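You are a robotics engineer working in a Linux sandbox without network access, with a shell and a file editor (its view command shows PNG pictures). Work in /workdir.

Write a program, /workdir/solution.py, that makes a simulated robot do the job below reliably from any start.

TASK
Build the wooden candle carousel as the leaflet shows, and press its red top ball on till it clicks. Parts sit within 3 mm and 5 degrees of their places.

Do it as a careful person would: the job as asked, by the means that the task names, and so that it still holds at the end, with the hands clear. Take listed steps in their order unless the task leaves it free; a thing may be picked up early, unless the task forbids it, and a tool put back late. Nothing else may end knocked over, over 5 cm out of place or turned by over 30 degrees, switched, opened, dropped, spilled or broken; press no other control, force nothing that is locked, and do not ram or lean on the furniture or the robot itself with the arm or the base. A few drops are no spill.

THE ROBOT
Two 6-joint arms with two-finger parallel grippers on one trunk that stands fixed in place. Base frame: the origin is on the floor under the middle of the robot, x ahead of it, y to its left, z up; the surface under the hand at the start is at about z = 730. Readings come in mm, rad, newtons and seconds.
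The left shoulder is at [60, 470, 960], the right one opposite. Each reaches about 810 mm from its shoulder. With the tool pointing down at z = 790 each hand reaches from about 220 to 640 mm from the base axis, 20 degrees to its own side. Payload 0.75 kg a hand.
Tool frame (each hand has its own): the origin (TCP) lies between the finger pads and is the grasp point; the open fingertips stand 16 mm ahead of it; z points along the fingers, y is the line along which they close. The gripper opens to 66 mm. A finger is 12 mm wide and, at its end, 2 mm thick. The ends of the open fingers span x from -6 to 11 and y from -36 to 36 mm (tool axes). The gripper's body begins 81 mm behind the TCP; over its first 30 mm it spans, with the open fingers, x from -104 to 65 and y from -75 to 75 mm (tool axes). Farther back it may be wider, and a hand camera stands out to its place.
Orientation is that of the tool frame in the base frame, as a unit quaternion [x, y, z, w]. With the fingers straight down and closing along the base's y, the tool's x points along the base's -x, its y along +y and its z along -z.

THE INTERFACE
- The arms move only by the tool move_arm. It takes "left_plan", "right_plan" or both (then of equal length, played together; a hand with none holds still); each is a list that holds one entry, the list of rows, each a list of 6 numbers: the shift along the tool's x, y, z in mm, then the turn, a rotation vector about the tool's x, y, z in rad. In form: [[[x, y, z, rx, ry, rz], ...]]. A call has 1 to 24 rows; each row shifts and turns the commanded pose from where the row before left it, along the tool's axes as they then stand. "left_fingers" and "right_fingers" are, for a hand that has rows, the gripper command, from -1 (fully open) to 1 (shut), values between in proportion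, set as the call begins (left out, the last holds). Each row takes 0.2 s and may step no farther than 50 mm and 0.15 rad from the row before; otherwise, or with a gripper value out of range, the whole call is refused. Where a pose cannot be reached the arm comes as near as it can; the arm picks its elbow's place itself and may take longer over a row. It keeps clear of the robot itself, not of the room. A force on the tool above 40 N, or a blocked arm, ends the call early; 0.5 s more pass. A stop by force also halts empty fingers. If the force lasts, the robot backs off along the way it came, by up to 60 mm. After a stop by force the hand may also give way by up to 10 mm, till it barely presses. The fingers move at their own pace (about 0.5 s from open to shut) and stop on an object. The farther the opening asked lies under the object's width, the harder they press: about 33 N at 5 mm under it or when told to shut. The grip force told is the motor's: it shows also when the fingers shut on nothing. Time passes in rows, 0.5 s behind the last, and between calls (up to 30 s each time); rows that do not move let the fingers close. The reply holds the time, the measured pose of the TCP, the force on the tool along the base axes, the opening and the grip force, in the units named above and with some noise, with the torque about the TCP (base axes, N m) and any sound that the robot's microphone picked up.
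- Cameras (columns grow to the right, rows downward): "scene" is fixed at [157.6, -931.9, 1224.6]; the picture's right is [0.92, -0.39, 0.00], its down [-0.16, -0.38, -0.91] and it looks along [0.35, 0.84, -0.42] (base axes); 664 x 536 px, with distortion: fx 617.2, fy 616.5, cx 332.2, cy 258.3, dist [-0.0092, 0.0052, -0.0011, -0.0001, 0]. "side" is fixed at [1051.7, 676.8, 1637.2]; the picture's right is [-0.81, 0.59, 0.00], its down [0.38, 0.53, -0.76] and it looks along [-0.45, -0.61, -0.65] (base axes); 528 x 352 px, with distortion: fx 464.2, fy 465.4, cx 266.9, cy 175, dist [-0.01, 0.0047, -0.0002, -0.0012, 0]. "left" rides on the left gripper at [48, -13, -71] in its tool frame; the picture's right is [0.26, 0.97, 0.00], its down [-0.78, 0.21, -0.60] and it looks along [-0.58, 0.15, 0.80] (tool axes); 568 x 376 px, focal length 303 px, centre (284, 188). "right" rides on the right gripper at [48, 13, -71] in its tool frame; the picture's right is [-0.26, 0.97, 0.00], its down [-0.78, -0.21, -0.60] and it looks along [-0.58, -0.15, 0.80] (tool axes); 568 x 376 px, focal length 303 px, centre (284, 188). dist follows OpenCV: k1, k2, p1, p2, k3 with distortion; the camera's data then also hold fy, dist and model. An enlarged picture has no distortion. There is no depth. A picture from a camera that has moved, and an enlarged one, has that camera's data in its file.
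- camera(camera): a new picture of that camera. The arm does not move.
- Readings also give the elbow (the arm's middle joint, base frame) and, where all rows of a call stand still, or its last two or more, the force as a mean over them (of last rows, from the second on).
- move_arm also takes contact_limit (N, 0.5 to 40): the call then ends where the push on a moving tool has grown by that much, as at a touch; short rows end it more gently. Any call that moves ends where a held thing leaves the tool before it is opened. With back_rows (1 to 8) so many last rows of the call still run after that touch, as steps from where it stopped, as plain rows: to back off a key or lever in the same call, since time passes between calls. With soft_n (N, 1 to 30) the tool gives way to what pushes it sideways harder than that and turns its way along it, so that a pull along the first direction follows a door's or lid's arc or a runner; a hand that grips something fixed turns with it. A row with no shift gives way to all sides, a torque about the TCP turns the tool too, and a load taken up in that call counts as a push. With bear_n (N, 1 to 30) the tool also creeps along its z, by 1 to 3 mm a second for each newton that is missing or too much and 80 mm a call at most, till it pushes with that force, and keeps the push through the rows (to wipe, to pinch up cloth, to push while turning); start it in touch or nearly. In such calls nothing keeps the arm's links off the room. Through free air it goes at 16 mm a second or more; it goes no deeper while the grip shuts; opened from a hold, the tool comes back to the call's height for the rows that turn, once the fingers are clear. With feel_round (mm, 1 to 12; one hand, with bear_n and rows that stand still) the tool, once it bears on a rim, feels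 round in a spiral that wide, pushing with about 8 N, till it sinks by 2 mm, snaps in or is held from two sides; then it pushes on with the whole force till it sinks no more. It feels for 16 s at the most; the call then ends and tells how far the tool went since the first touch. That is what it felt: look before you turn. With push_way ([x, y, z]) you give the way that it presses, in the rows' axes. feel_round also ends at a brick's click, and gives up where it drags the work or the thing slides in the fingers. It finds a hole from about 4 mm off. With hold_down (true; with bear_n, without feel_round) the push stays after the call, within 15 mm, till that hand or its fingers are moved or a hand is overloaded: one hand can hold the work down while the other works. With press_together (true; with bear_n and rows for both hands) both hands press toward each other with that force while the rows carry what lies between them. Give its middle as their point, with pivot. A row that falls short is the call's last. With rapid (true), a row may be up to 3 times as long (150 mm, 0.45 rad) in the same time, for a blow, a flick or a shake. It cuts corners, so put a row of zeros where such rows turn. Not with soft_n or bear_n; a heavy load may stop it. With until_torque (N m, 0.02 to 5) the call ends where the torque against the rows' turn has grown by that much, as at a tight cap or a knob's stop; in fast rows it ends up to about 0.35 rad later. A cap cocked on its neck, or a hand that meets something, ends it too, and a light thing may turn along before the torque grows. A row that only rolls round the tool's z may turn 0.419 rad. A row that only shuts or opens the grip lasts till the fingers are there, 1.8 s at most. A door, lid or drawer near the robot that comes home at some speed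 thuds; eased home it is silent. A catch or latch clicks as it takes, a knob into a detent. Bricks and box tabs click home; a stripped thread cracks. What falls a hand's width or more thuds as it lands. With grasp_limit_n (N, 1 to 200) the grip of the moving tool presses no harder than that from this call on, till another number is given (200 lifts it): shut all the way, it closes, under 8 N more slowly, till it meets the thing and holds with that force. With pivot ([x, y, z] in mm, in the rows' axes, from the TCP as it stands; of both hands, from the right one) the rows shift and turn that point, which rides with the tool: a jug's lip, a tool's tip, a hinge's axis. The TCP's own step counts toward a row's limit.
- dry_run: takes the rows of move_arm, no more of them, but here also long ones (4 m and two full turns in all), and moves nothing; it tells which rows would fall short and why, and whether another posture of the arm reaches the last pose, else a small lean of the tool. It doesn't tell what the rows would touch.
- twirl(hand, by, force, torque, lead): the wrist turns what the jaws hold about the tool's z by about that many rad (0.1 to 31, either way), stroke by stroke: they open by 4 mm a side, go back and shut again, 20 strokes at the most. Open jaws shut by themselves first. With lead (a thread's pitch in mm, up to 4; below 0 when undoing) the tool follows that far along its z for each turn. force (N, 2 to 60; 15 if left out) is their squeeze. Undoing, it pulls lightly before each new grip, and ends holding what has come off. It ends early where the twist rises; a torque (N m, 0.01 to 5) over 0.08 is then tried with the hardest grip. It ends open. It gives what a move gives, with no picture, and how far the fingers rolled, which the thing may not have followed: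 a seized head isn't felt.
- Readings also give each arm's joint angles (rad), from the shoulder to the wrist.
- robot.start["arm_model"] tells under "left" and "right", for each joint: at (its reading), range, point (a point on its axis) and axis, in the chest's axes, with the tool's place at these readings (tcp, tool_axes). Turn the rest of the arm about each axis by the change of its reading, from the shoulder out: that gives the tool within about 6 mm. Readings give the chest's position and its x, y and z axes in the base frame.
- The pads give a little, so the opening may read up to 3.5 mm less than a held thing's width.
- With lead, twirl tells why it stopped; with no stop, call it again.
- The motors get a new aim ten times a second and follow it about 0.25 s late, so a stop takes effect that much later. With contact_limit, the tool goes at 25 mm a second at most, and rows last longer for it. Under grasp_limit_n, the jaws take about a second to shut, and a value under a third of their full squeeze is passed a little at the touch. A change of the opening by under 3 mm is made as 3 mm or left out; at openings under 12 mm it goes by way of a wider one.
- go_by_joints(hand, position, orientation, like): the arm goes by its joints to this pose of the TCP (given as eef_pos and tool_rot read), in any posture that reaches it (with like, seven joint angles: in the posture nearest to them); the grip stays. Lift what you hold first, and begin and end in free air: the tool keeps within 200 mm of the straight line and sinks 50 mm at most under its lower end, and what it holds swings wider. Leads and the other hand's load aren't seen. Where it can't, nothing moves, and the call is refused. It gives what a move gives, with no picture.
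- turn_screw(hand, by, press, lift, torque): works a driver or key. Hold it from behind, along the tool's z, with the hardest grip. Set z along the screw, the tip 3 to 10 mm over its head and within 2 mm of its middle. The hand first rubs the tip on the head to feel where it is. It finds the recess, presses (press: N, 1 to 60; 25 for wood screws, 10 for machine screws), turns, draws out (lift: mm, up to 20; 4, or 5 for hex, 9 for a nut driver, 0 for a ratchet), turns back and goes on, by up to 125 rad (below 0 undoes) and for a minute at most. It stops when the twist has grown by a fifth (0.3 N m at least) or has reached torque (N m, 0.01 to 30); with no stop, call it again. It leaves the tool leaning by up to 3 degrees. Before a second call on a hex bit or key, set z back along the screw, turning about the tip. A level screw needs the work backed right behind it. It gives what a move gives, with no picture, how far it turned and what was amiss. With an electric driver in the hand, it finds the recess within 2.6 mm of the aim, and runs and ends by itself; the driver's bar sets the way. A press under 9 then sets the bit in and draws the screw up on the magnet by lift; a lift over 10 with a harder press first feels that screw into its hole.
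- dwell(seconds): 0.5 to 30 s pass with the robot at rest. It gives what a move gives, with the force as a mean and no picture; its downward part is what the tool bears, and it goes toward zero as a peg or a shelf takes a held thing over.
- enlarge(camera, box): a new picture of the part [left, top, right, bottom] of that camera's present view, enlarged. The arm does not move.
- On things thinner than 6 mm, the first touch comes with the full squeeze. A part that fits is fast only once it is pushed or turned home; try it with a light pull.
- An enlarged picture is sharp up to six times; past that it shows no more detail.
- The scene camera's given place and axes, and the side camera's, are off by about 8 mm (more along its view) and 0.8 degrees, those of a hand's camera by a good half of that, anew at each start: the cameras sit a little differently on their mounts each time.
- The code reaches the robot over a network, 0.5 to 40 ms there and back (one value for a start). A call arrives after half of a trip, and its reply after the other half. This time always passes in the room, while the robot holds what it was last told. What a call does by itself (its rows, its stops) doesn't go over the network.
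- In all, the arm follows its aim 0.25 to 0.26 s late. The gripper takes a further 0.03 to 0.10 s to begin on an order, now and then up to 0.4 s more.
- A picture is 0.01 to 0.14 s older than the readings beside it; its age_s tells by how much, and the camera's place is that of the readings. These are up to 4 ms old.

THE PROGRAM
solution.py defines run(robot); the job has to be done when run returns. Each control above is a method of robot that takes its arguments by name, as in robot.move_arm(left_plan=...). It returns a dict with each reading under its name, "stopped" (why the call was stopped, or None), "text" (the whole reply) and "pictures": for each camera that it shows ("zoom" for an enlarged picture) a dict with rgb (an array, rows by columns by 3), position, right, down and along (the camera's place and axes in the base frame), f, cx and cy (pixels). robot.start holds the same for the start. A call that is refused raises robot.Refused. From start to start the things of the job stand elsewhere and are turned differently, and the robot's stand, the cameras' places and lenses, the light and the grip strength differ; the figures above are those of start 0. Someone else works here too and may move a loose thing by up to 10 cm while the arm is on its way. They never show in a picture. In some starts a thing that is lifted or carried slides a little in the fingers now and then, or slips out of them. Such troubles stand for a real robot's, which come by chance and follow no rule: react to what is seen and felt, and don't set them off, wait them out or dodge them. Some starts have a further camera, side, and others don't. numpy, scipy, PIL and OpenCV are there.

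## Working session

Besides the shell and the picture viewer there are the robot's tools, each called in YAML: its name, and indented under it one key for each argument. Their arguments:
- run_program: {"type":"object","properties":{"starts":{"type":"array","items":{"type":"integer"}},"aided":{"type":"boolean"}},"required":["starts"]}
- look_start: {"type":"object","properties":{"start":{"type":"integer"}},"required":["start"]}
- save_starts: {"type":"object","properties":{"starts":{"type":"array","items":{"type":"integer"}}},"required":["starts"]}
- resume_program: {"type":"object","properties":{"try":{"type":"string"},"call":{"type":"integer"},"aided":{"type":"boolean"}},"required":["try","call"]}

Start 0 reads:
time_s: 0.0
left_eef_pos: [324.7, 141.7, 1049.2]
left_tool_rot: [0.001, 1.0, 0.004, -0.003]
left_wrist_force: [-0.2, 0.2, -0.3]
left_moment: [0.01, 0.0, 0.02]
left_width: 65.9
left_finger_force: 0.1
left_joint angles: [0.892, 0.222, 0.0, 1.318, 0.0, 1.614, 0.89]
left_elbow: [137.9, 373.1, 1239.8]
right_eef_pos: [398.6, -214.0, 1020.4]
right_tool_rot: [-0.001, 1.0, -0.004, -0.005]
right_wrist_force: [-0.9, -0.1, -0.2]
right_moment: [0.05, -0.01, 0.01]
right_width: 65.9
right_finger_force: 0.1
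right_joint angles: [0.648, 0.236, 0.0, 1.395, 0.0, 1.525, 0.644]
right_elbow: [161.9, -392.9, 1238.0]
chest position: [0.1, 0.3, 960.0]
chest axes: [[1.0, 0.0, 0.0], [0.0, 1.0, 0.0], [0.0, 0.0, 1.0]]
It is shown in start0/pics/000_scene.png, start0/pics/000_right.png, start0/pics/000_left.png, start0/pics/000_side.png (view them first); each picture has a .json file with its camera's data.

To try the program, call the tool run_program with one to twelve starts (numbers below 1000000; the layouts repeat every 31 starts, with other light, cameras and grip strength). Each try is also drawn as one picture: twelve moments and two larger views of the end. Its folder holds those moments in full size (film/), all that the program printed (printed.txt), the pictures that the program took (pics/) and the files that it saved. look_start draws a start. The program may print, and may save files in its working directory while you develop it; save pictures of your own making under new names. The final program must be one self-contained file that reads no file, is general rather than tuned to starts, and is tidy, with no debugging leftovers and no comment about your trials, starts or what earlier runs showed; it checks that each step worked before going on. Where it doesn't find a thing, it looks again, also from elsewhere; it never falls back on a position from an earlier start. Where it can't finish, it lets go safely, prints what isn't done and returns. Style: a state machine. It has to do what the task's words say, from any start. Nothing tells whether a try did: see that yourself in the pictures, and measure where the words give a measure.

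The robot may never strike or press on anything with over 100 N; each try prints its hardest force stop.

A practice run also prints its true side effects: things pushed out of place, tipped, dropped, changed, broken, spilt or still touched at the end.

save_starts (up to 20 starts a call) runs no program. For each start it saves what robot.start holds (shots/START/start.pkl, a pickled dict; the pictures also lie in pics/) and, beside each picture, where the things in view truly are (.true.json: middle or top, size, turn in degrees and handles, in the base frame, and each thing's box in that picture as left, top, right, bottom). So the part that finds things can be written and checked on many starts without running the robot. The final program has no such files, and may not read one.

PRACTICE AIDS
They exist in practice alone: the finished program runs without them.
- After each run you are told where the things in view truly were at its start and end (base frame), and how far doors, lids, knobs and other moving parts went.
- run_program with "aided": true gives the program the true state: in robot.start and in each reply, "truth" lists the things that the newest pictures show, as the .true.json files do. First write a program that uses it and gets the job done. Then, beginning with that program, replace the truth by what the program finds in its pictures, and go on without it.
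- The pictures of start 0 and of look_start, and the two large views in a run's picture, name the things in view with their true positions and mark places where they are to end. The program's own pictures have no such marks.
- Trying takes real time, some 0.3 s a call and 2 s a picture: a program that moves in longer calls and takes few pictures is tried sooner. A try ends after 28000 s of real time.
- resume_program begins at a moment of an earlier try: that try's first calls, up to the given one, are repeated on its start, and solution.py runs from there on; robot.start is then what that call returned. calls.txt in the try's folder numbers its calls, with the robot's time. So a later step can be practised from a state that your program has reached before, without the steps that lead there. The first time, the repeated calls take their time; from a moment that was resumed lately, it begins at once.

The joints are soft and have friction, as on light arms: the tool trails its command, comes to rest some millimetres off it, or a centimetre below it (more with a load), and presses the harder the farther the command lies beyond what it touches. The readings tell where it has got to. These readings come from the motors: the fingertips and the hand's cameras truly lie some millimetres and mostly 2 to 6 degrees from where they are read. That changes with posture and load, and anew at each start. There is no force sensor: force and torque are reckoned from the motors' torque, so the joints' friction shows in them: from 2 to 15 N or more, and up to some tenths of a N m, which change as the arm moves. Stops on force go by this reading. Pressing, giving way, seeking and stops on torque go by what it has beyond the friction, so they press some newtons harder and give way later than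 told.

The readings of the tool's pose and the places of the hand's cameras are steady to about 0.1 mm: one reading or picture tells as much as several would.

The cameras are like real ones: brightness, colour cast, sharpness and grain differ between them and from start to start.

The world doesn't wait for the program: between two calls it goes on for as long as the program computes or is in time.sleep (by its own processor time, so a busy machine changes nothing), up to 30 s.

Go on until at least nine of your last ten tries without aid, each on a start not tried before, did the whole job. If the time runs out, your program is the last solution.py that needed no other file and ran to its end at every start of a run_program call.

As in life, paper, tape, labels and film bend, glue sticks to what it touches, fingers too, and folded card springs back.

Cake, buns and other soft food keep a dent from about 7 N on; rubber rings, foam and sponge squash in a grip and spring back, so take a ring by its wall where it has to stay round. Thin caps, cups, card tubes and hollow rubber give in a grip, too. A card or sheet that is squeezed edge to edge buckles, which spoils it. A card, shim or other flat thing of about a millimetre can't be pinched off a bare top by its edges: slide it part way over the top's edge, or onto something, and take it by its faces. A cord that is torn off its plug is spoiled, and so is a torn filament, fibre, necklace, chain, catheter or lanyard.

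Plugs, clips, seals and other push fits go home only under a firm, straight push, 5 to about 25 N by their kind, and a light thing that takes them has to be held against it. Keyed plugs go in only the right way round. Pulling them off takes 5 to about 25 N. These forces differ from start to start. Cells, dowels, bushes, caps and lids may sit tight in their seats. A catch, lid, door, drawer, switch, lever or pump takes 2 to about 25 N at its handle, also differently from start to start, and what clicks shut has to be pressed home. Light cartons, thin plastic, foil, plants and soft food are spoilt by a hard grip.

```bash
cd /workdir; ls -laR . | head -50; cat start0/pics/*.json; nproc; free -g; python3 -c "import cv2, scipy, numpy; print(cv2.__version__, scipy.__version__, numpy.__version__)"
```

```text
.:
total 16
drwxr-xr-x  4 agent agent 4096 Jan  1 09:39 .
drwxr-xr-x 22 root  root  4096 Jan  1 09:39 ..
drwxr-xr-x  2 agent agent 4096 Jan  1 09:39 pics
drwxr-xr-x  3 agent agent 4096 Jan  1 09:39 start0

./pics:
total 8
drwxr-xr-x 2 agent agent 4096 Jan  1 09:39 .
drwxr-xr-x 4 agent agent 4096 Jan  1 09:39 ..

./start0:
total 12
drwxr-xr-x 3 agent agent 4096 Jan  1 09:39 .
drwxr-xr-x 4 agent agent 4096 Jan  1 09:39 ..
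drwxr-xr-x 2 agent agent 4096 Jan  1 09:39 pics

./start0/pics:
total 1508
drwxr-xr-x 2 agent agent   4096 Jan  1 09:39 .
drwxr-xr-x 3 agent agent   4096 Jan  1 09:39 ..
-rw-r--r-- 1 agent agent    194 Jan  1  1970 000_left.json
-rw-r--r-- 1 agent agent 349729 Jan  1  1970 000_left.png
-rw-r--r-- 1 agent agent    198 Jan  1  1970 000_right.json
-rw-r--r-- 1 agent agent 298096 Jan  1  1970 000_right.png
-rw-r--r-- 1 agent agent    272 Jan  1  1970 000_scene.json
-rw-r--r-- 1 agent agent 531442 Jan  1  1970 000_scene.png
-rw-r--r-- 1 agent agent    275 Jan  1  1970 000_side.json
-rw-r--r-- 1 agent agent 335322 Jan  1  1970 000_side.png
{"position": [278.0, 129.4, 1120.3], "right": [-0.2558, 0.9667, 0.01], "down": [0.7799, 0.2003, 0.5929], "along": [0.5712, 0.1594, -0.8052], "f": 303.2, "cx": 284.0, "cy": 188.0, "age_s": 0.095}{"position": [352.2, -199.8, 1092.2], "right": [0.2538, 0.9672, -0.011], "down": [0.7825, -0.1987, 0.5901], "along": [0.5685, -0.1584, -0.8073], "f": 303.2, "cx": 284.0, "cy": 188.0, "age_s": 0.091}{"position": [157.6, -931.9, 1224.6], "right": [0.9208, -0.39, 0.0], "down": [-0.1626, -0.384, -0.9089], "along": [0.3544, 0.837, -0.417], "f": 617.2, "cx": 332.2, "cy": 258.3, "fy": 616.5, "dist": [-0.0092, 0.0052, -0.0011, -0.0001, 0], "model": "radial", "age_s": 0.108}{"position": [1051.7, 676.8, 1637.2], "right": [-0.8086, 0.5884, 0.0], "down": [0.3843, 0.5281, -0.7572], "along": [-0.4455, -0.6123, -0.6531], "f": 464.2, "cx": 266.9, "cy": 175.0, "fy": 465.4, "dist": [-0.01, 0.0047, -0.0002, -0.0012, 0], "model": "radial", "age_s": 0.088}2
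               total        used        free      shared  buff/cache   available
Mem:               3           0           3           0           0           3
Swap:              0           0           0
4.12.0 1.16.1 2.3.5
```

View /workdir/start0/pics/000_scene.png

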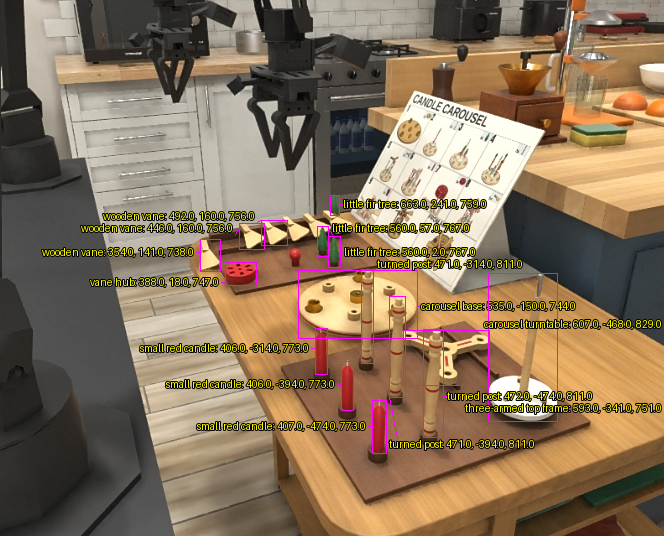

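View /workdir/start0/pics/000_right.png

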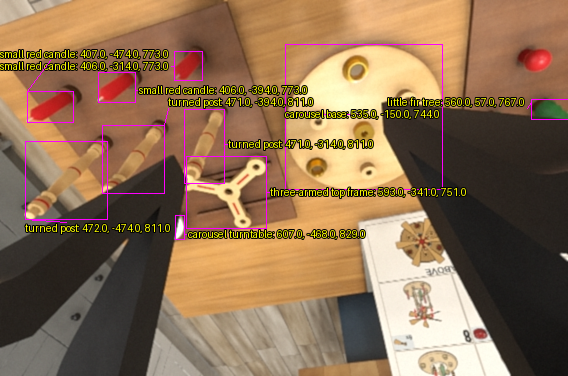

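View /workdir/start0/pics/000_left.png

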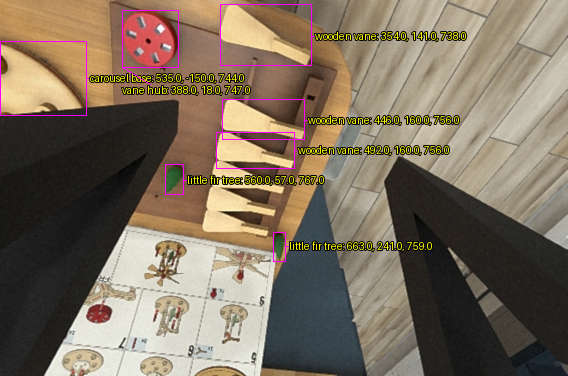

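View /workdir/start0/pics/000_side.png

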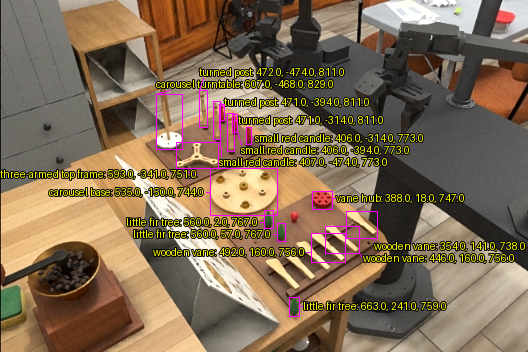

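save_starts:
  starts: [0,1,2,3,4,5,6,7,8,9,10,11,12,13,14,15,16,17,18,19]

```text
shots/0: start.pkl, pics/000_scene.true.json, pics/000_right.true.json, pics/000_left.true.json, pics/000_side.true.json
shots/1: start.pkl, pics/000_scene.true.json, pics/000_right.true.json, pics/000_left.true.json, pics/000_side.true.json
shots/2: start.pkl, pics/000_scene.true.json, pics/000_right.true.json, pics/000_left.true.json, pics/000_side.true.json
shots/3: start.pkl, pics/000_scene.true.json, pics/000_right.true.json, pics/000_left.true.json, pics/000_side.true.json
shots/4: start.pkl, pics/000_scene.true.json, pics/000_right.true.json, pics/000_left.true.json, pics/000_side.true.json
shots/5: start.pkl, pics/000_scene.true.json, pics/000_right.true.json, pics/000_left.true.json, pics/000_side.true.json
shots/6: start.pkl, pics/000_scene.true.json, pics/000_right.true.json, pics/000_left.true.json, pics/000_side.true.json
shots/7: start.pkl, pics/000_scene.true.json, pics/000_right.true.json, pics/000_left.true.json, pics/000_side.true.json
shots/8: start.pkl, pics/000_scene.true.json, pics/000_right.true.json, pics/000_left.true.json, pics/000_side.true.json
shots/9: start.pkl, pics/000_scene.true.json, pics/000_right.true.json, pics/000_left.true.json, pics/000_side.true.json
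shots/10: start.pkl, pics/000_scene.true.json, pics/000_right.true.json, pics/000_left.true.json, pics/000_side.true.json
shots/11: start.pkl, pics/000_scene.true.json, pics/000_right.true.json, pics/000_left.true.json, pics/000_side.true.json
shots/12: start.pkl, pics/000_scene.true.json, pics/000_right.true.json, pics/000_left.true.json, pics/000_side.true.json
shots/13: start.pkl, pics/000_scene.true.json, pics/000_right.true.json, pics/000_left.true.json, pics/000_side.true.json
shots/14: start.pkl, pics/000_scene.true.json, pics/000_right.true.json, pics/000_left.true.json, pics/000_side.true.json
shots/15: start.pkl, pics/000_scene.true.json, pics/000_right.true.json, pics/000_left.true.json, pics/000_side.true.json
shots/16: start.pkl, pics/000_scene.true.json, pics/000_right.true.json, pics/000_left.true.json, pics/000_side.true.json
shots/17: start.pkl, pics/000_scene.true.json, pics/000_right.true.json, pics/000_left.true.json, pics/000_side.true.json
shots/18: start.pkl, pics/000_scene.true.json, pics/000_right.true.json, pics/000_left.true.json, pics/000_side.true.json
shots/19: start.pkl, pics/000_scene.true.json, pics/000_right.true.json, pics/000_left.true.json, pics/000_side.true.json
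```

```bash
cd /workdir; cat > solution.py <<'E'
import numpy as np
from PIL import Image
def run(robot):
    s=robot.start
    print(s.keys())
    print(s['text'])
    print(s.get('truth'))
    print(s['arm_model'])
    print([m for m in dir(robot)])
    for i,(c,b) in enumerate([('scene',[350,80,560,290]),('scene',[390,90,500,180]),('scene',[440,110,550,200]),('scene',[360,150,470,240]),('scene',[410,170,520,270]),('scene',[290,260,430,350]),('scene',[190,190,360,300]),('scene',[390,260,580,440]),('scene',[300,260,460,470]),('right',[280,35,450,195]),('left',[100,0,340,240])]):
        r=robot.enlarge(camera=c,box=b)
        print(r['text'], {k:(v if k!='rgb' else v.shape) for k,v in r['pictures']['zoom'].items()})
E
```

```text
(no output)
```

run_program:
  starts: [0]
  aided: true

```text
start 0: the program ran to its end; ended at 0 s after 11 calls; force stops 0; side effects: none; picture: runs/002_start0/film.png
truly, at the start (base frame, mm): carousel base middle [535.0, -150.0, 744.0], turned -90.0 degrees; carousel turntable middle [607.0, -468.0, 829.0], turned -90.0 degrees; little fir tree middle [560.0, 57.0, 767.0], turned -90.0 degrees; turned post middle [471.0, -314.0, 811.0], turned -90.0 degrees; small red candle middle [406.0, -314.0, 773.0], turned -90.0 degrees; little fir tree middle [560.0, 2.0, 767.0], turned -90.0 degrees; turned post middle [471.0, -394.0, 811.0], turned -90.0 degrees; small red candle middle [406.0, -394.0, 773.0], turned -90.0 degrees; little fir tree middle [663.0, 241.0, 759.0], turned -114.0 degrees; turned post middle [472.0, -474.0, 811.0], turned -90.0 degrees; small red candle middle [407.0, -474.0, 773.0], turned -90.0 degrees; three-armed top frame middle [593.0, -341.0, 751.0], turned -90.0 degrees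; vane hub middle [388.0, 18.0, 747.0], turned 85.0 degrees; wooden vane middle [354.0, 141.0, 738.0], turned -96.0 degrees; wooden vane middle [446.0, 160.0, 756.0], turned -90.0 degrees; wooden vane middle [492.0, 160.0, 756.0], turned -90.0 degrees
truly, at the end (base frame, mm): carousel base middle [535.0, -150.0, 744.0], turned -90.0 degrees; carousel turntable middle [607.0, -468.0, 829.0], turned -90.0 degrees; little fir tree middle [560.0, 57.0, 767.0], turned -90.0 degrees; turned post middle [471.0, -314.0, 811.0], turned -90.0 degrees; small red candle middle [406.0, -314.0, 773.0], turned -90.0 degrees; little fir tree middle [560.0, 2.0, 767.0], turned -90.0 degrees; turned post middle [471.0, -394.0, 811.0], turned -90.0 degrees; small red candle middle [406.0, -394.0, 773.0], turned -90.0 degrees; little fir tree middle [663.0, 241.0, 759.0], turned -114.0 degrees; turned post middle [472.0, -474.0, 811.0], turned -90.0 degrees; small red candle middle [407.0, -474.0, 773.0], turned -90.0 degrees; three-armed top frame middle [593.0, -341.0, 751.0], turned -90.0 degrees; vane hub middle [388.0, 18.0, 747.0], turned 85.0 degrees; wooden vane middle [354.0, 141.0, 738.0], turned -96.0 degrees; wooden vane middle [446.0, 160.0, 756.0], turned -90.0 degrees; wooden vane middle [492.0, 160.0, 756.0], turned -90.0 degrees
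]), 'f': 3668.7, 'cx': -636.3, 'cy': 882.7, 'age_s': 0.098, 'rgb': (536, 664, 3)}
5.96 times; it has an f, cx and cy of its own {'position': array([ 157.6, -931.9, 1224.6]), 'right': array([ 0.9208, -0.39  ,  0.    ]), 'down': array([-0.1626, -0.384 , -0.9089]), 'along': array([ 0.3544,  0.837 , -0.417 ]), 'f': 3675.5, 'cx': -161.4, 'cy': 645.3, 'age_s': 0.118, 'rgb': (536, 664, 3)}
5.36 times; it has an f, cx and cy of its own {'position': array([ 157.6, -931.9, 1224.6]), 'right': array([ 0.9208, -0.39  ,  0.    ]), 'down': array([-0.1626, -0.384 , -0.9089]), 'along': array([ 0.3544,  0.837 , -0.417 ]), 'f': 3305.5, 'cx': -379.9, 'cy': 473.2, 'age_s': 0.115, 'rgb': (536, 664, 3)}
4.74 times; it has an f, cx and cy of its own {'position': array([ 157.6, -931.9, 1224.6]), 'right': array([ 0.9208, -0.39  ,  0.    ]), 'down': array([-0.1626, -0.384 , -0.9089]), 'along': array([ 0.3544,  0.837 , -0.417 ]), 'f': 2924.6, 'cx': 200.1, 'cy': 46.3, 'age_s': 0.092, 'rgb': (536, 664, 3)}
3.90 times; it has an f, cx and cy of its own {'position': array([ 157.6, -931.9, 1224.6]), 'right': array([ 0.9208, -0.39  ,  0.    ]), 'down': array([-0.1626, -0.384 , -0.9089]), 'along': array([ 0.3544,  0.837 , -0.417 ]), 'f': 2409.0, 'cx': 555.4, 'cy': 319.8, 'age_s': 0.112, 'rgb': (536, 664, 3)}
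2.97 times; it has an f, cx and cy of its own {'position': array([ 157.6, -931.9, 1224.6]), 'right': array([ 0.9208, -0.39  ,  0.    ]), 'down': array([-0.1626, -0.384 , -0.9089]), 'along': array([ 0.3544,  0.837 , -0.417 ]), 'f': 1830.1, 'cx': -122.2, 'cy': -5.0, 'age_s': 0.099, 'rgb': (536, 664, 3)}
2.54 times; it has an f, cx and cy of its own {'position': array([ 157.6, -931.9, 1224.6]), 'right': array([ 0.9208, -0.39  ,  0.    ]), 'down': array([-0.1626, -0.384 , -0.9089]), 'along': array([ 0.3544,  0.837 , -0.417 ]), 'f': 1569.7, 'cx': 210.0, 'cy': -4.4, 'age_s': 0.096, 'rgb': (536, 664, 3)}
2.35 times; it has an f, cx and cy of its own {'position': array([ 352.2, -199.8, 1092.2]), 'right': array([ 0.2538,  0.9672, -0.011 ]), 'down': array([ 0.7825, -0.1987,  0.5901]), 'along': array([ 0.5685, -0.1584, -0.8073]), 'f': 712.4, 'cx': 93.7, 'cy': 359.6, 'age_s': 0.098, 'rgb': (376, 568, 3)}
1.57 times; it has an f, cx and cy of its own {'position': array([ 278. ,  129.4, 1120.3]), 'right': array([-0.2558,  0.9667,  0.01  ]), 'down': array([0.7799, 0.2003, 0.5929]), 'along': array([ 0.5712,  0.1594, -0.8052]), 'f': 475.0, 'cx': 384.3, 'cy': 294.5, 'age_s': 0.089, 'rgb': (376, 568, 3)}
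```

```bash
cd /workdir; ls -R runs | head -50; cat runs/002_start0/printed.txt | head -c 9000; cat runs/002_start0/calls.txt
```

```text
runs:
002_start0

runs/002_start0:
calls.txt
film
film.png
pics
printed.txt
solution.py

runs/002_start0/film:
00_0s.png
01_0s.png
02_0s.png
03_0s.png
04_0s.png
05_0s.png
06_0s.png
07_0s.png
08_0s.png
09_0s.png
10_0s.png
11_0s.png

runs/002_start0/pics:
000_left.json
000_left.png
000_right.json
000_right.png
000_scene.json
000_scene.png
000_side.json
000_side.png
001_zoom.json
001_zoom.png
002_zoom.json
002_zoom.png
003_zoom.json
003_zoom.png
004_zoom.json
004_zoom.png
005_zoom.json
005_zoom.png
006_zoom.json
006_zoom.png
007_zoom.json
007_zoom.png
008_zoom.json
008_zoom.png
dict_keys(['stopped', 'text', 'time_s', 'left_eef_pos', 'left_tool_rot', 'left_wrist_force', 'left_moment', 'left_width', 'left_finger_force', 'left_joint angles', 'left_elbow', 'right_eef_pos', 'right_tool_rot', 'right_wrist_force', 'right_moment', 'right_width', 'right_finger_force', 'right_joint angles', 'right_elbow', 'chest position', 'chest axes', 'truth', 'pictures', 'arm_model'])
time_s: 0.0
left_eef_pos: [324.7, 141.7, 1049.2]
left_tool_rot: [0.001, 1.0, 0.004, -0.003]
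left_wrist_force: [-0.2, 0.2, -0.3]
left_moment: [0.01, 0.0, 0.02]
left_width: 65.9
left_finger_force: 0.1
left_joint angles: [0.892, 0.222, 0.0, 1.318, 0.0, 1.614, 0.89]
left_elbow: [137.9, 373.1, 1239.8]
right_eef_pos: [398.6, -214.0, 1020.4]
right_tool_rot: [-0.001, 1.0, -0.004, -0.005]
right_wrist_force: [-0.9, -0.1, -0.2]
right_moment: [0.05, -0.01, 0.01]
right_width: 65.9
right_finger_force: 0.1
right_joint angles: [0.648, 0.236, 0.0, 1.395, 0.0, 1.525, 0.644]
right_elbow: [161.9, -392.9, 1238.0]
chest position: [0.1, 0.3, 960.0]
chest axes: [[1.0, 0.0, 0.0], [0.0, 1.0, 0.0], [0.0, 0.0, 1.0]]
[{'name': 'carousel base', 'centre': [535.0, -150.0, 744.0], 'size': [190.0, 190.0, 29.0], 'yaw': -90.0, 'tilt': 0, 'foot_top_z': [730.0, 759.0]}, {'name': 'carousel turntable', 'centre': [607.0, -468.0, 829.0], 'size': [80.0, 80.0, 181.0], 'yaw': -90.0, 'tilt': 0, 'foot_top_z': [739.0, 920.0]}, {'name': 'little fir tree', 'centre': [560.0, 57.0, 767.0], 'size': [22.0, 22.0, 58.0], 'yaw': -90.0, 'tilt': 0, 'foot_top_z': [738.0, 796.0]}, {'name': 'turned post', 'centre': [471.0, -314.0, 811.0], 'size': [14.0, 14.0, 144.0], 'yaw': -90.0, 'tilt': 0, 'foot_top_z': [739.0, 883.0]}, {'name': 'small red candle', 'centre': [406.0, -314.0, 773.0], 'size': [14.0, 14.0, 70.0], 'yaw': -90.0, 'tilt': 0, 'foot_top_z': [738.0, 808.0]}, {'name': 'little fir tree', 'centre': [560.0, 2.0, 767.0], 'size': [22.0, 22.0, 58.0], 'yaw': -90.0, 'tilt': 0, 'foot_top_z': [738.0, 796.0]}, {'name': 'turned post', 'centre': [471.0, -394.0, 811.0], 'size': [14.0, 14.0, 144.0], 'yaw': -90.0, 'tilt': 0, 'foot_top_z': [739.0, 883.0]}, {'name': 'small red candle', 'centre': [406.0, -394.0, 773.0], 'size': [14.0, 14.0, 70.0], 'yaw': -90.0, 'tilt': 0, 'foot_top_z': [738.0, 808.0]}, {'name': 'little fir tree', 'centre':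 [663.0, 241.0, 759.0], 'size': [22.0, 22.0, 58.0], 'yaw': -114.0, 'tilt': 0, 'foot_top_z': [730.0, 788.0]}, {'name': 'turned post', 'centre': [472.0, -474.0, 811.0], 'size': [14.0, 14.0, 144.0], 'yaw': -90.0, 'tilt': 0, 'foot_top_z': [739.0, 883.0]}, {'name': 'small red candle', 'centre': [407.0, -474.0, 773.0], 'size': [14.0, 14.0, 70.0], 'yaw': -90.0, 'tilt': 0, 'foot_top_z': [738.0, 808.0]}, {'name': 'three-armed top frame', 'centre': [593.0, -341.0, 751.0], 'size': [124.0, 111.0, 10.0], 'yaw': -90.0, 'tilt': 0, 'foot_top_z': [746.0, 756.0]}, {'name': 'vane hub', 'centre': [388.0, 18.0, 747.0], 'size': [54.0, 54.0, 18.0], 'yaw': 85.0, 'tilt': 0, 'foot_top_z': [738.0, 756.0]}, {'name': 'wooden vane', 'centre': [354.0, 141.0, 738.0], 'size': [103.0, 35.0, 26.0], 'yaw': -96.0, 'tilt': 15, 'foot_top_z': [716.0, 761.0]}, {'name': 'wooden vane', 'centre': [446.0, 160.0, 756.0], 'size': [103.0, 35.0, 26.0], 'yaw': -90.0, 'tilt': 2, 'foot_top_z': [742.0, 770.0]}, {'name': 'wooden vane', 'centre': [492.0, 160.0, 756.0], 'size': [103.0, 35.0, 26.0], 'yaw': -90.0, 'tilt': 2, 'foot_top_z': [742.0, 770.0]}]
{'left': {'at': [0.89204, 0.22201, 0.00017, 1.31737, 0.00017, 1.61426, 0.89029], 'range': [[-3.05433, 3.05433], [-1.81514, 1.22173], [0.0, 0.0], [0.03491, 3.10669], [-3.05433, 3.05433], [-1.8326, 2.19911], [-3.05433, 3.05433]], 'point': [[60.0, 470.0, -48.0], [60.0, 470.0, 0.0], [60.0, 470.0, 0.0], [137.9, 373.4, 279.5], [263.4, 217.8, 285.8], [326.2, 140.0, 288.9], [325.4, 140.9, 184.2]], 'axis': [[0.0, 0.0, -1.0], [0.7784, 0.6278, 0.0], [0.0, 0.0, 0.0], [0.7784, 0.6278, 0.0], [-0.6275, 0.778, -0.0314], [0.7784, 0.6278, -0.0002], [0.0077, -0.0092, 0.9999]], 'slides': [False, False, False, False, False, False, False], 'tcp': [324.7, 141.8, 89.2], 'tool_axes': [[-1.0, 0.0011, 0.0069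], [0.0011, 1.0, 0.0092], [-0.0069, 0.0092, -0.9999]]}, 'right': {'at': [0.64682, 0.23527, 0.00017, 1.39452, 0.00035, 1.52559, 0.64472], 'range': [[-3.05433, 3.05433], [-1.81514, 1.22173], [0.0, 0.0], [0.03491, 3.10669], [-3.05433, 3.05433], [-1.8326, 2.19911], [-3.05433, 3.05433]], 'point': [[60.0, -470.0, -48.1], [60.0, -470.0, 0.0], [60.0, -470.0, 0.0], [162.0, -393.0, 277.9], [321.3, -272.6, 266.1], [401.0, -212.5, 260.2], [399.8, -213.3, 155.5]], 'axis': [[0.0, 0.0, 1.0], [-0.6027, 0.798, 0.0], [0.0, 0.0, 0.0], [-0.6027, 0.798, 0.0], [0.7966, 0.6016, -0.0589], [-0.6027, 0.798, 0.0003], [-0.0111, -0.008, -0.9999]], 'slides': [False, False, False, False, False, False, False], 'tcp': [398.8, -214.1, 60.5], 'tool_axes': [[-0.9999, -0.0013, 0.0103], [-0.0013, 1.0, -0.0079], [-0.0103, -0.008, -0.9999]]}}
['Refused', '__class__', '__copy__', '__deepcopy__', '__delattr__', '__dict__', '__dir__', '__doc__', '__eq__', '__firstlineno__', '__format__', '__ge__', '__getattr__', '__getattribute__', '__getstate__', '__gt__', '__hash__', '__init__', '__init_subclass__', '__le__', '__lt__', '__module__', '__ne__', '__new__', '__reduce__', '__reduce_ex__', '__repr__', '__setattr__', '__sizeof__', '__static_attributes__', '__str__', '__subclasshook__', '__weakref__', '_answer', '_n', 'start']
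2.55 times; it has an f, cx and cy of its own {'position': array([ 157.6, -931.9, 1224.6]), 'right': array([ 0.9208, -0.39  ,  0.    ]), 'down': array([-0.1626, -0.384 , -0.9089]), 'along': array([ 0.3544,  0.837 , -0.417 ]), 'f': 1572.9, 'cx': 18.6, 'cy': 455.0, 'age_s': 0.115, 'rgb': (536, 664, 3)}
5.95 times; it has an f, cx and cy of its own {'position': array([ 157.6, -931.9, 1224.6]), 'right': array([ 0.9208, -0.39  ,  0.    ]), 'down': array([-0.1626, -0.384 , -0.9089]), 'along': array([ 0.3544,  0.837 , -0.417 ]), 'f': 3672.0, 'cx': -339.6, 'cy': 1002.5, 'age_s': 0.112, 'rgb': (536, 664, 3)}
5.94 times; it has an f, cx and cy of its own {'position': array([ 157.6, -931.9, 1224.6]), 'right': array([ 0.9208, -0.39  ,  0.    ]), 'down': array([-0.1626, -0.384 , -0.9089]), 'along': array([ 0.3544,  0.837 , -0.417 ]), 'f': 3668.7, 'cx': -636.3, 'cy': 882.7, 'age_s': 0.098, 'rgb': (536, 664, 3)}
5.96 times; it has an f, cx and cy of its own {'position': array([ 157.6, -931.9, 1224.6]), 'right': array([ 0.9208, -0.39  ,  0.    ]), 'down': array([-0.1626, -0.384 , -0.9089]), 'along': array([ 0.3544,  0.837 , -0.417 ]), 'f': 3675.5, 'cx': -161.4, 'cy': 645.3, 'age_s': 0.118, 'rgb': (536, 664, 3)}
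5.36 times; it has an f, cx and cy of its own {'position': array([ 157.6, -931.9, 1224.6]), 'right': array([ 0.9208, -0.39  ,  0.    ]), 'down': array([-0.1626, -0.384 , -0.9089]), 'along': array([ 0.3544,  0.837 , -0.417 ]), 'f': 3305.5, 'cx': -379.9, 'cy': 473.2, 'age_s': 0.115, 'rgb': (536, 664, 3)}
4.74 times; it has an f, cx and cy of its own {'position': array([ 157.6, -931.9, 1224.6]), 'right': array([ 0.9208, -0.39  ,  0.    ]), 'down': array([-0.1626, -0.384 , -0.9089]), 'along': array([ 0.3544,  0.837 , -0.417 ]), 'f': 2924.6, 'cx': 200.1, 'cy': 46.3, 'age_s': 0.092, 'rgb': (536, 664, 3)}
3.90 times; it has an f, cx and cy of its own {'position': array([ 157.6, -931.9, 1224.6]), 'right': array([ 0.9208, -0.39  ,  0.    ]), 'down': array([-0.1626, -0.384 , -0.9089]), 'along': array([ 0.3544,  0.837 , -0.417 ]), 'f': 2409.0, 'cx': 555.4, 'cy': 319.8, 'age_s': 0.112, 'rgb': (536, 664, 3)}
2.97 times; it has an f, cx and cy of its own {'position': array([ 157.6, -931.9, 1224.6]), 'right': array([ 0.9208, -0.39  ,  0.    ]), 'down': array([-0.1626, -0.384 , -0.9089]), 'along': array([ 0.3544,  0.837 , -0.417 ]), 'f': 1830.1, 'cx': -122.2, 'cy': -5.0, 'age_s': 0.099, 'rgb': (536, 664, 3)}
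2.54 times; it has an f, cx and cy of its own {'position': array([ 157.6, -931.9, 1224.6]), 'right': array([ 0.9208, -0.39  ,  0.    ]), 'down': array([-0.1626, -0.384 , -0.9089]), 'along': array([ 0.3544,  0.837 , -0.417 ]), 'f': 1569.7, 'cx': 210.0, 'cy': -4.4, 'age_s': 0.096, 'rgb': (536, 664, 3)}
2.35 times; it has an f, cx and cy of its own {'position': array([ 352.2, -199.8, 1092.2]), 'right': array([ 0.2538,  0.9672, -0.011 ]), 'down': array([ 0.7825, -0.1987,  0.5901]), 'along': array([ 0.5685, -0.1584, -0.8073]), 'f': 712.4, 'cx': 93.7, 'cy': 359.6, 'age_s': 0.098, 'rgb': (376, 568, 3)}
1.57 times; it has an f, cx and cy of its own {'position': array([ 278. ,  129.4, 1120.3]), 'right': array([-0.2558,  0.9667,  0.01  ]), 'down': array([0.7799, 0.2003, 0.5929]), 'along': array([ 0.5712,  0.1594, -0.8052]), 'f': 475.0, 'cx': 384.3, 'cy': 294.5, 'age_s': 0.089, 'rgb': (376, 568, 3)}
1 0.0 s enlarge
2 0.1 s enlarge
3 0.1 s enlarge
4 0.1 s enlarge
5 0.1 s enlarge
6 0.1 s enlarge
7 0.2 s enlarge
8 0.2 s enlarge
9 0.2 s enlarge
10 0.2 s enlarge
11 0.3 s enlarge
```

View /workdir/runs/002_start0/film.png

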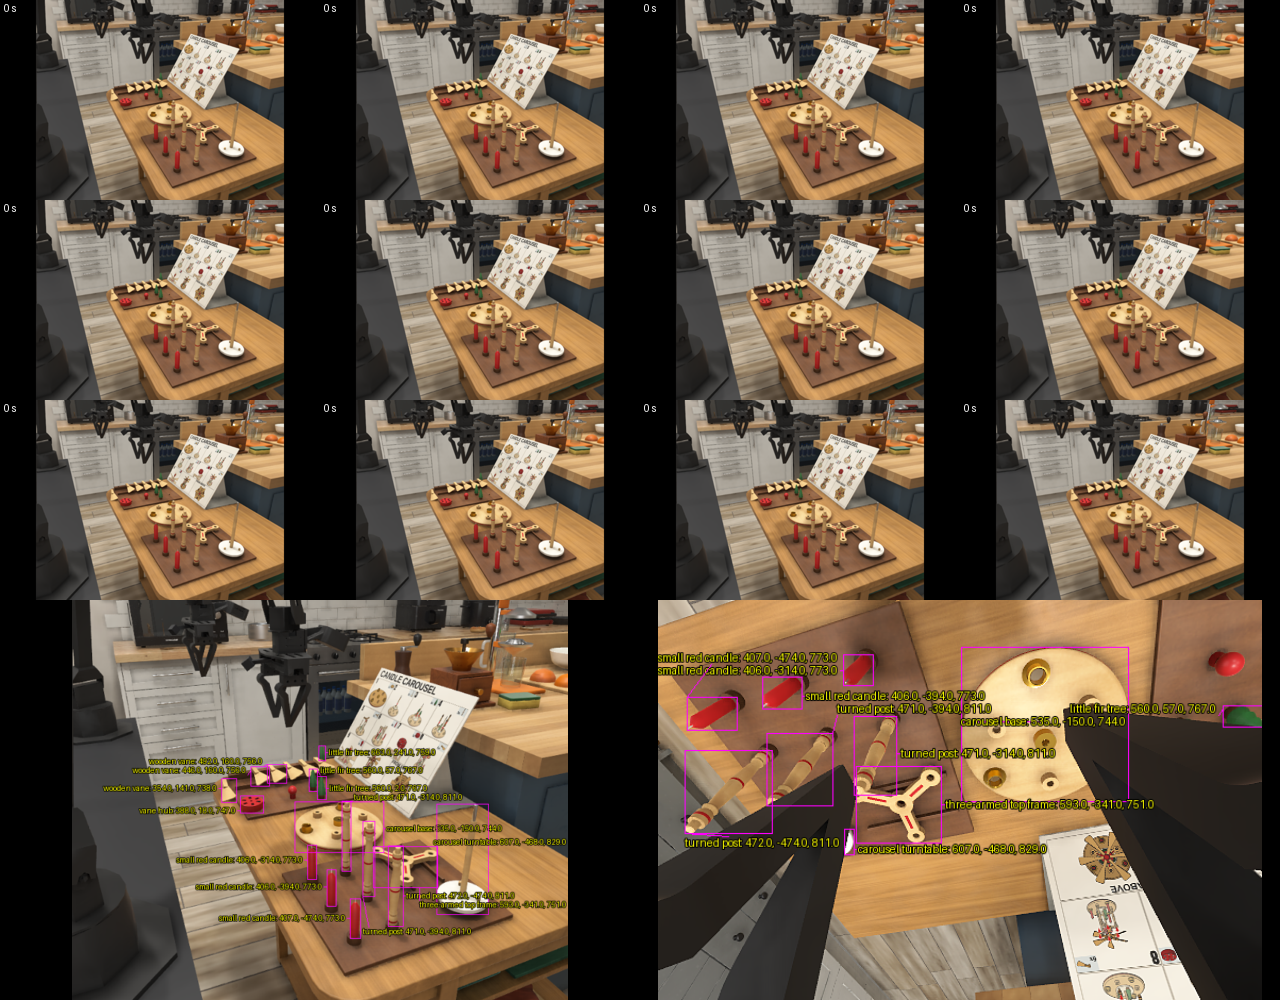

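```bash
cd /workdir; mkdir -p tmp; cat > mont.py <<'E'
import sys
from PIL import Image, ImageDraw
def mont(files,out,cols=2,scale=1.0,label=True):
    ims=[Image.open(f).convert('RGB') for f in files]
    ims=[i.resize((int(i.width*scale),int(i.height*scale)),Image.LANCZOS) for i in ims]
    w=max(i.width for i in ims);h=max(i.height for i in ims)
    rows=(len(ims)+cols-1)//cols
    M=Image.new('RGB',(w*cols,h*rows))
    for k,i in enumerate(ims):
        if label: ImageDraw.Draw(i).text((3,3),'/'.join(files[k].split('/')[-3:]),fill=(0,255,255))
        M.paste(i,((k%cols)*w,(k//cols)*h))
    M.save(out)
if __name__=='__main__':
    mont(sys.argv[4:],sys.argv[1],int(sys.argv[2]),float(sys.argv[3]))
E
python3 mont.py tmp/a.png 2 1 runs/002_start0/pics/00[2-5]_zoom.png; python3 mont.py tmp/b.png 2 1 runs/002_start0/pics/00[6-9]_zoom.png;  python3 mont.py tmp/c.png 2 1 runs/002_start0/pics/001_zoom.png runs/002_start0/pics/01[01]_zoom.png
```

```text
(no output)
```

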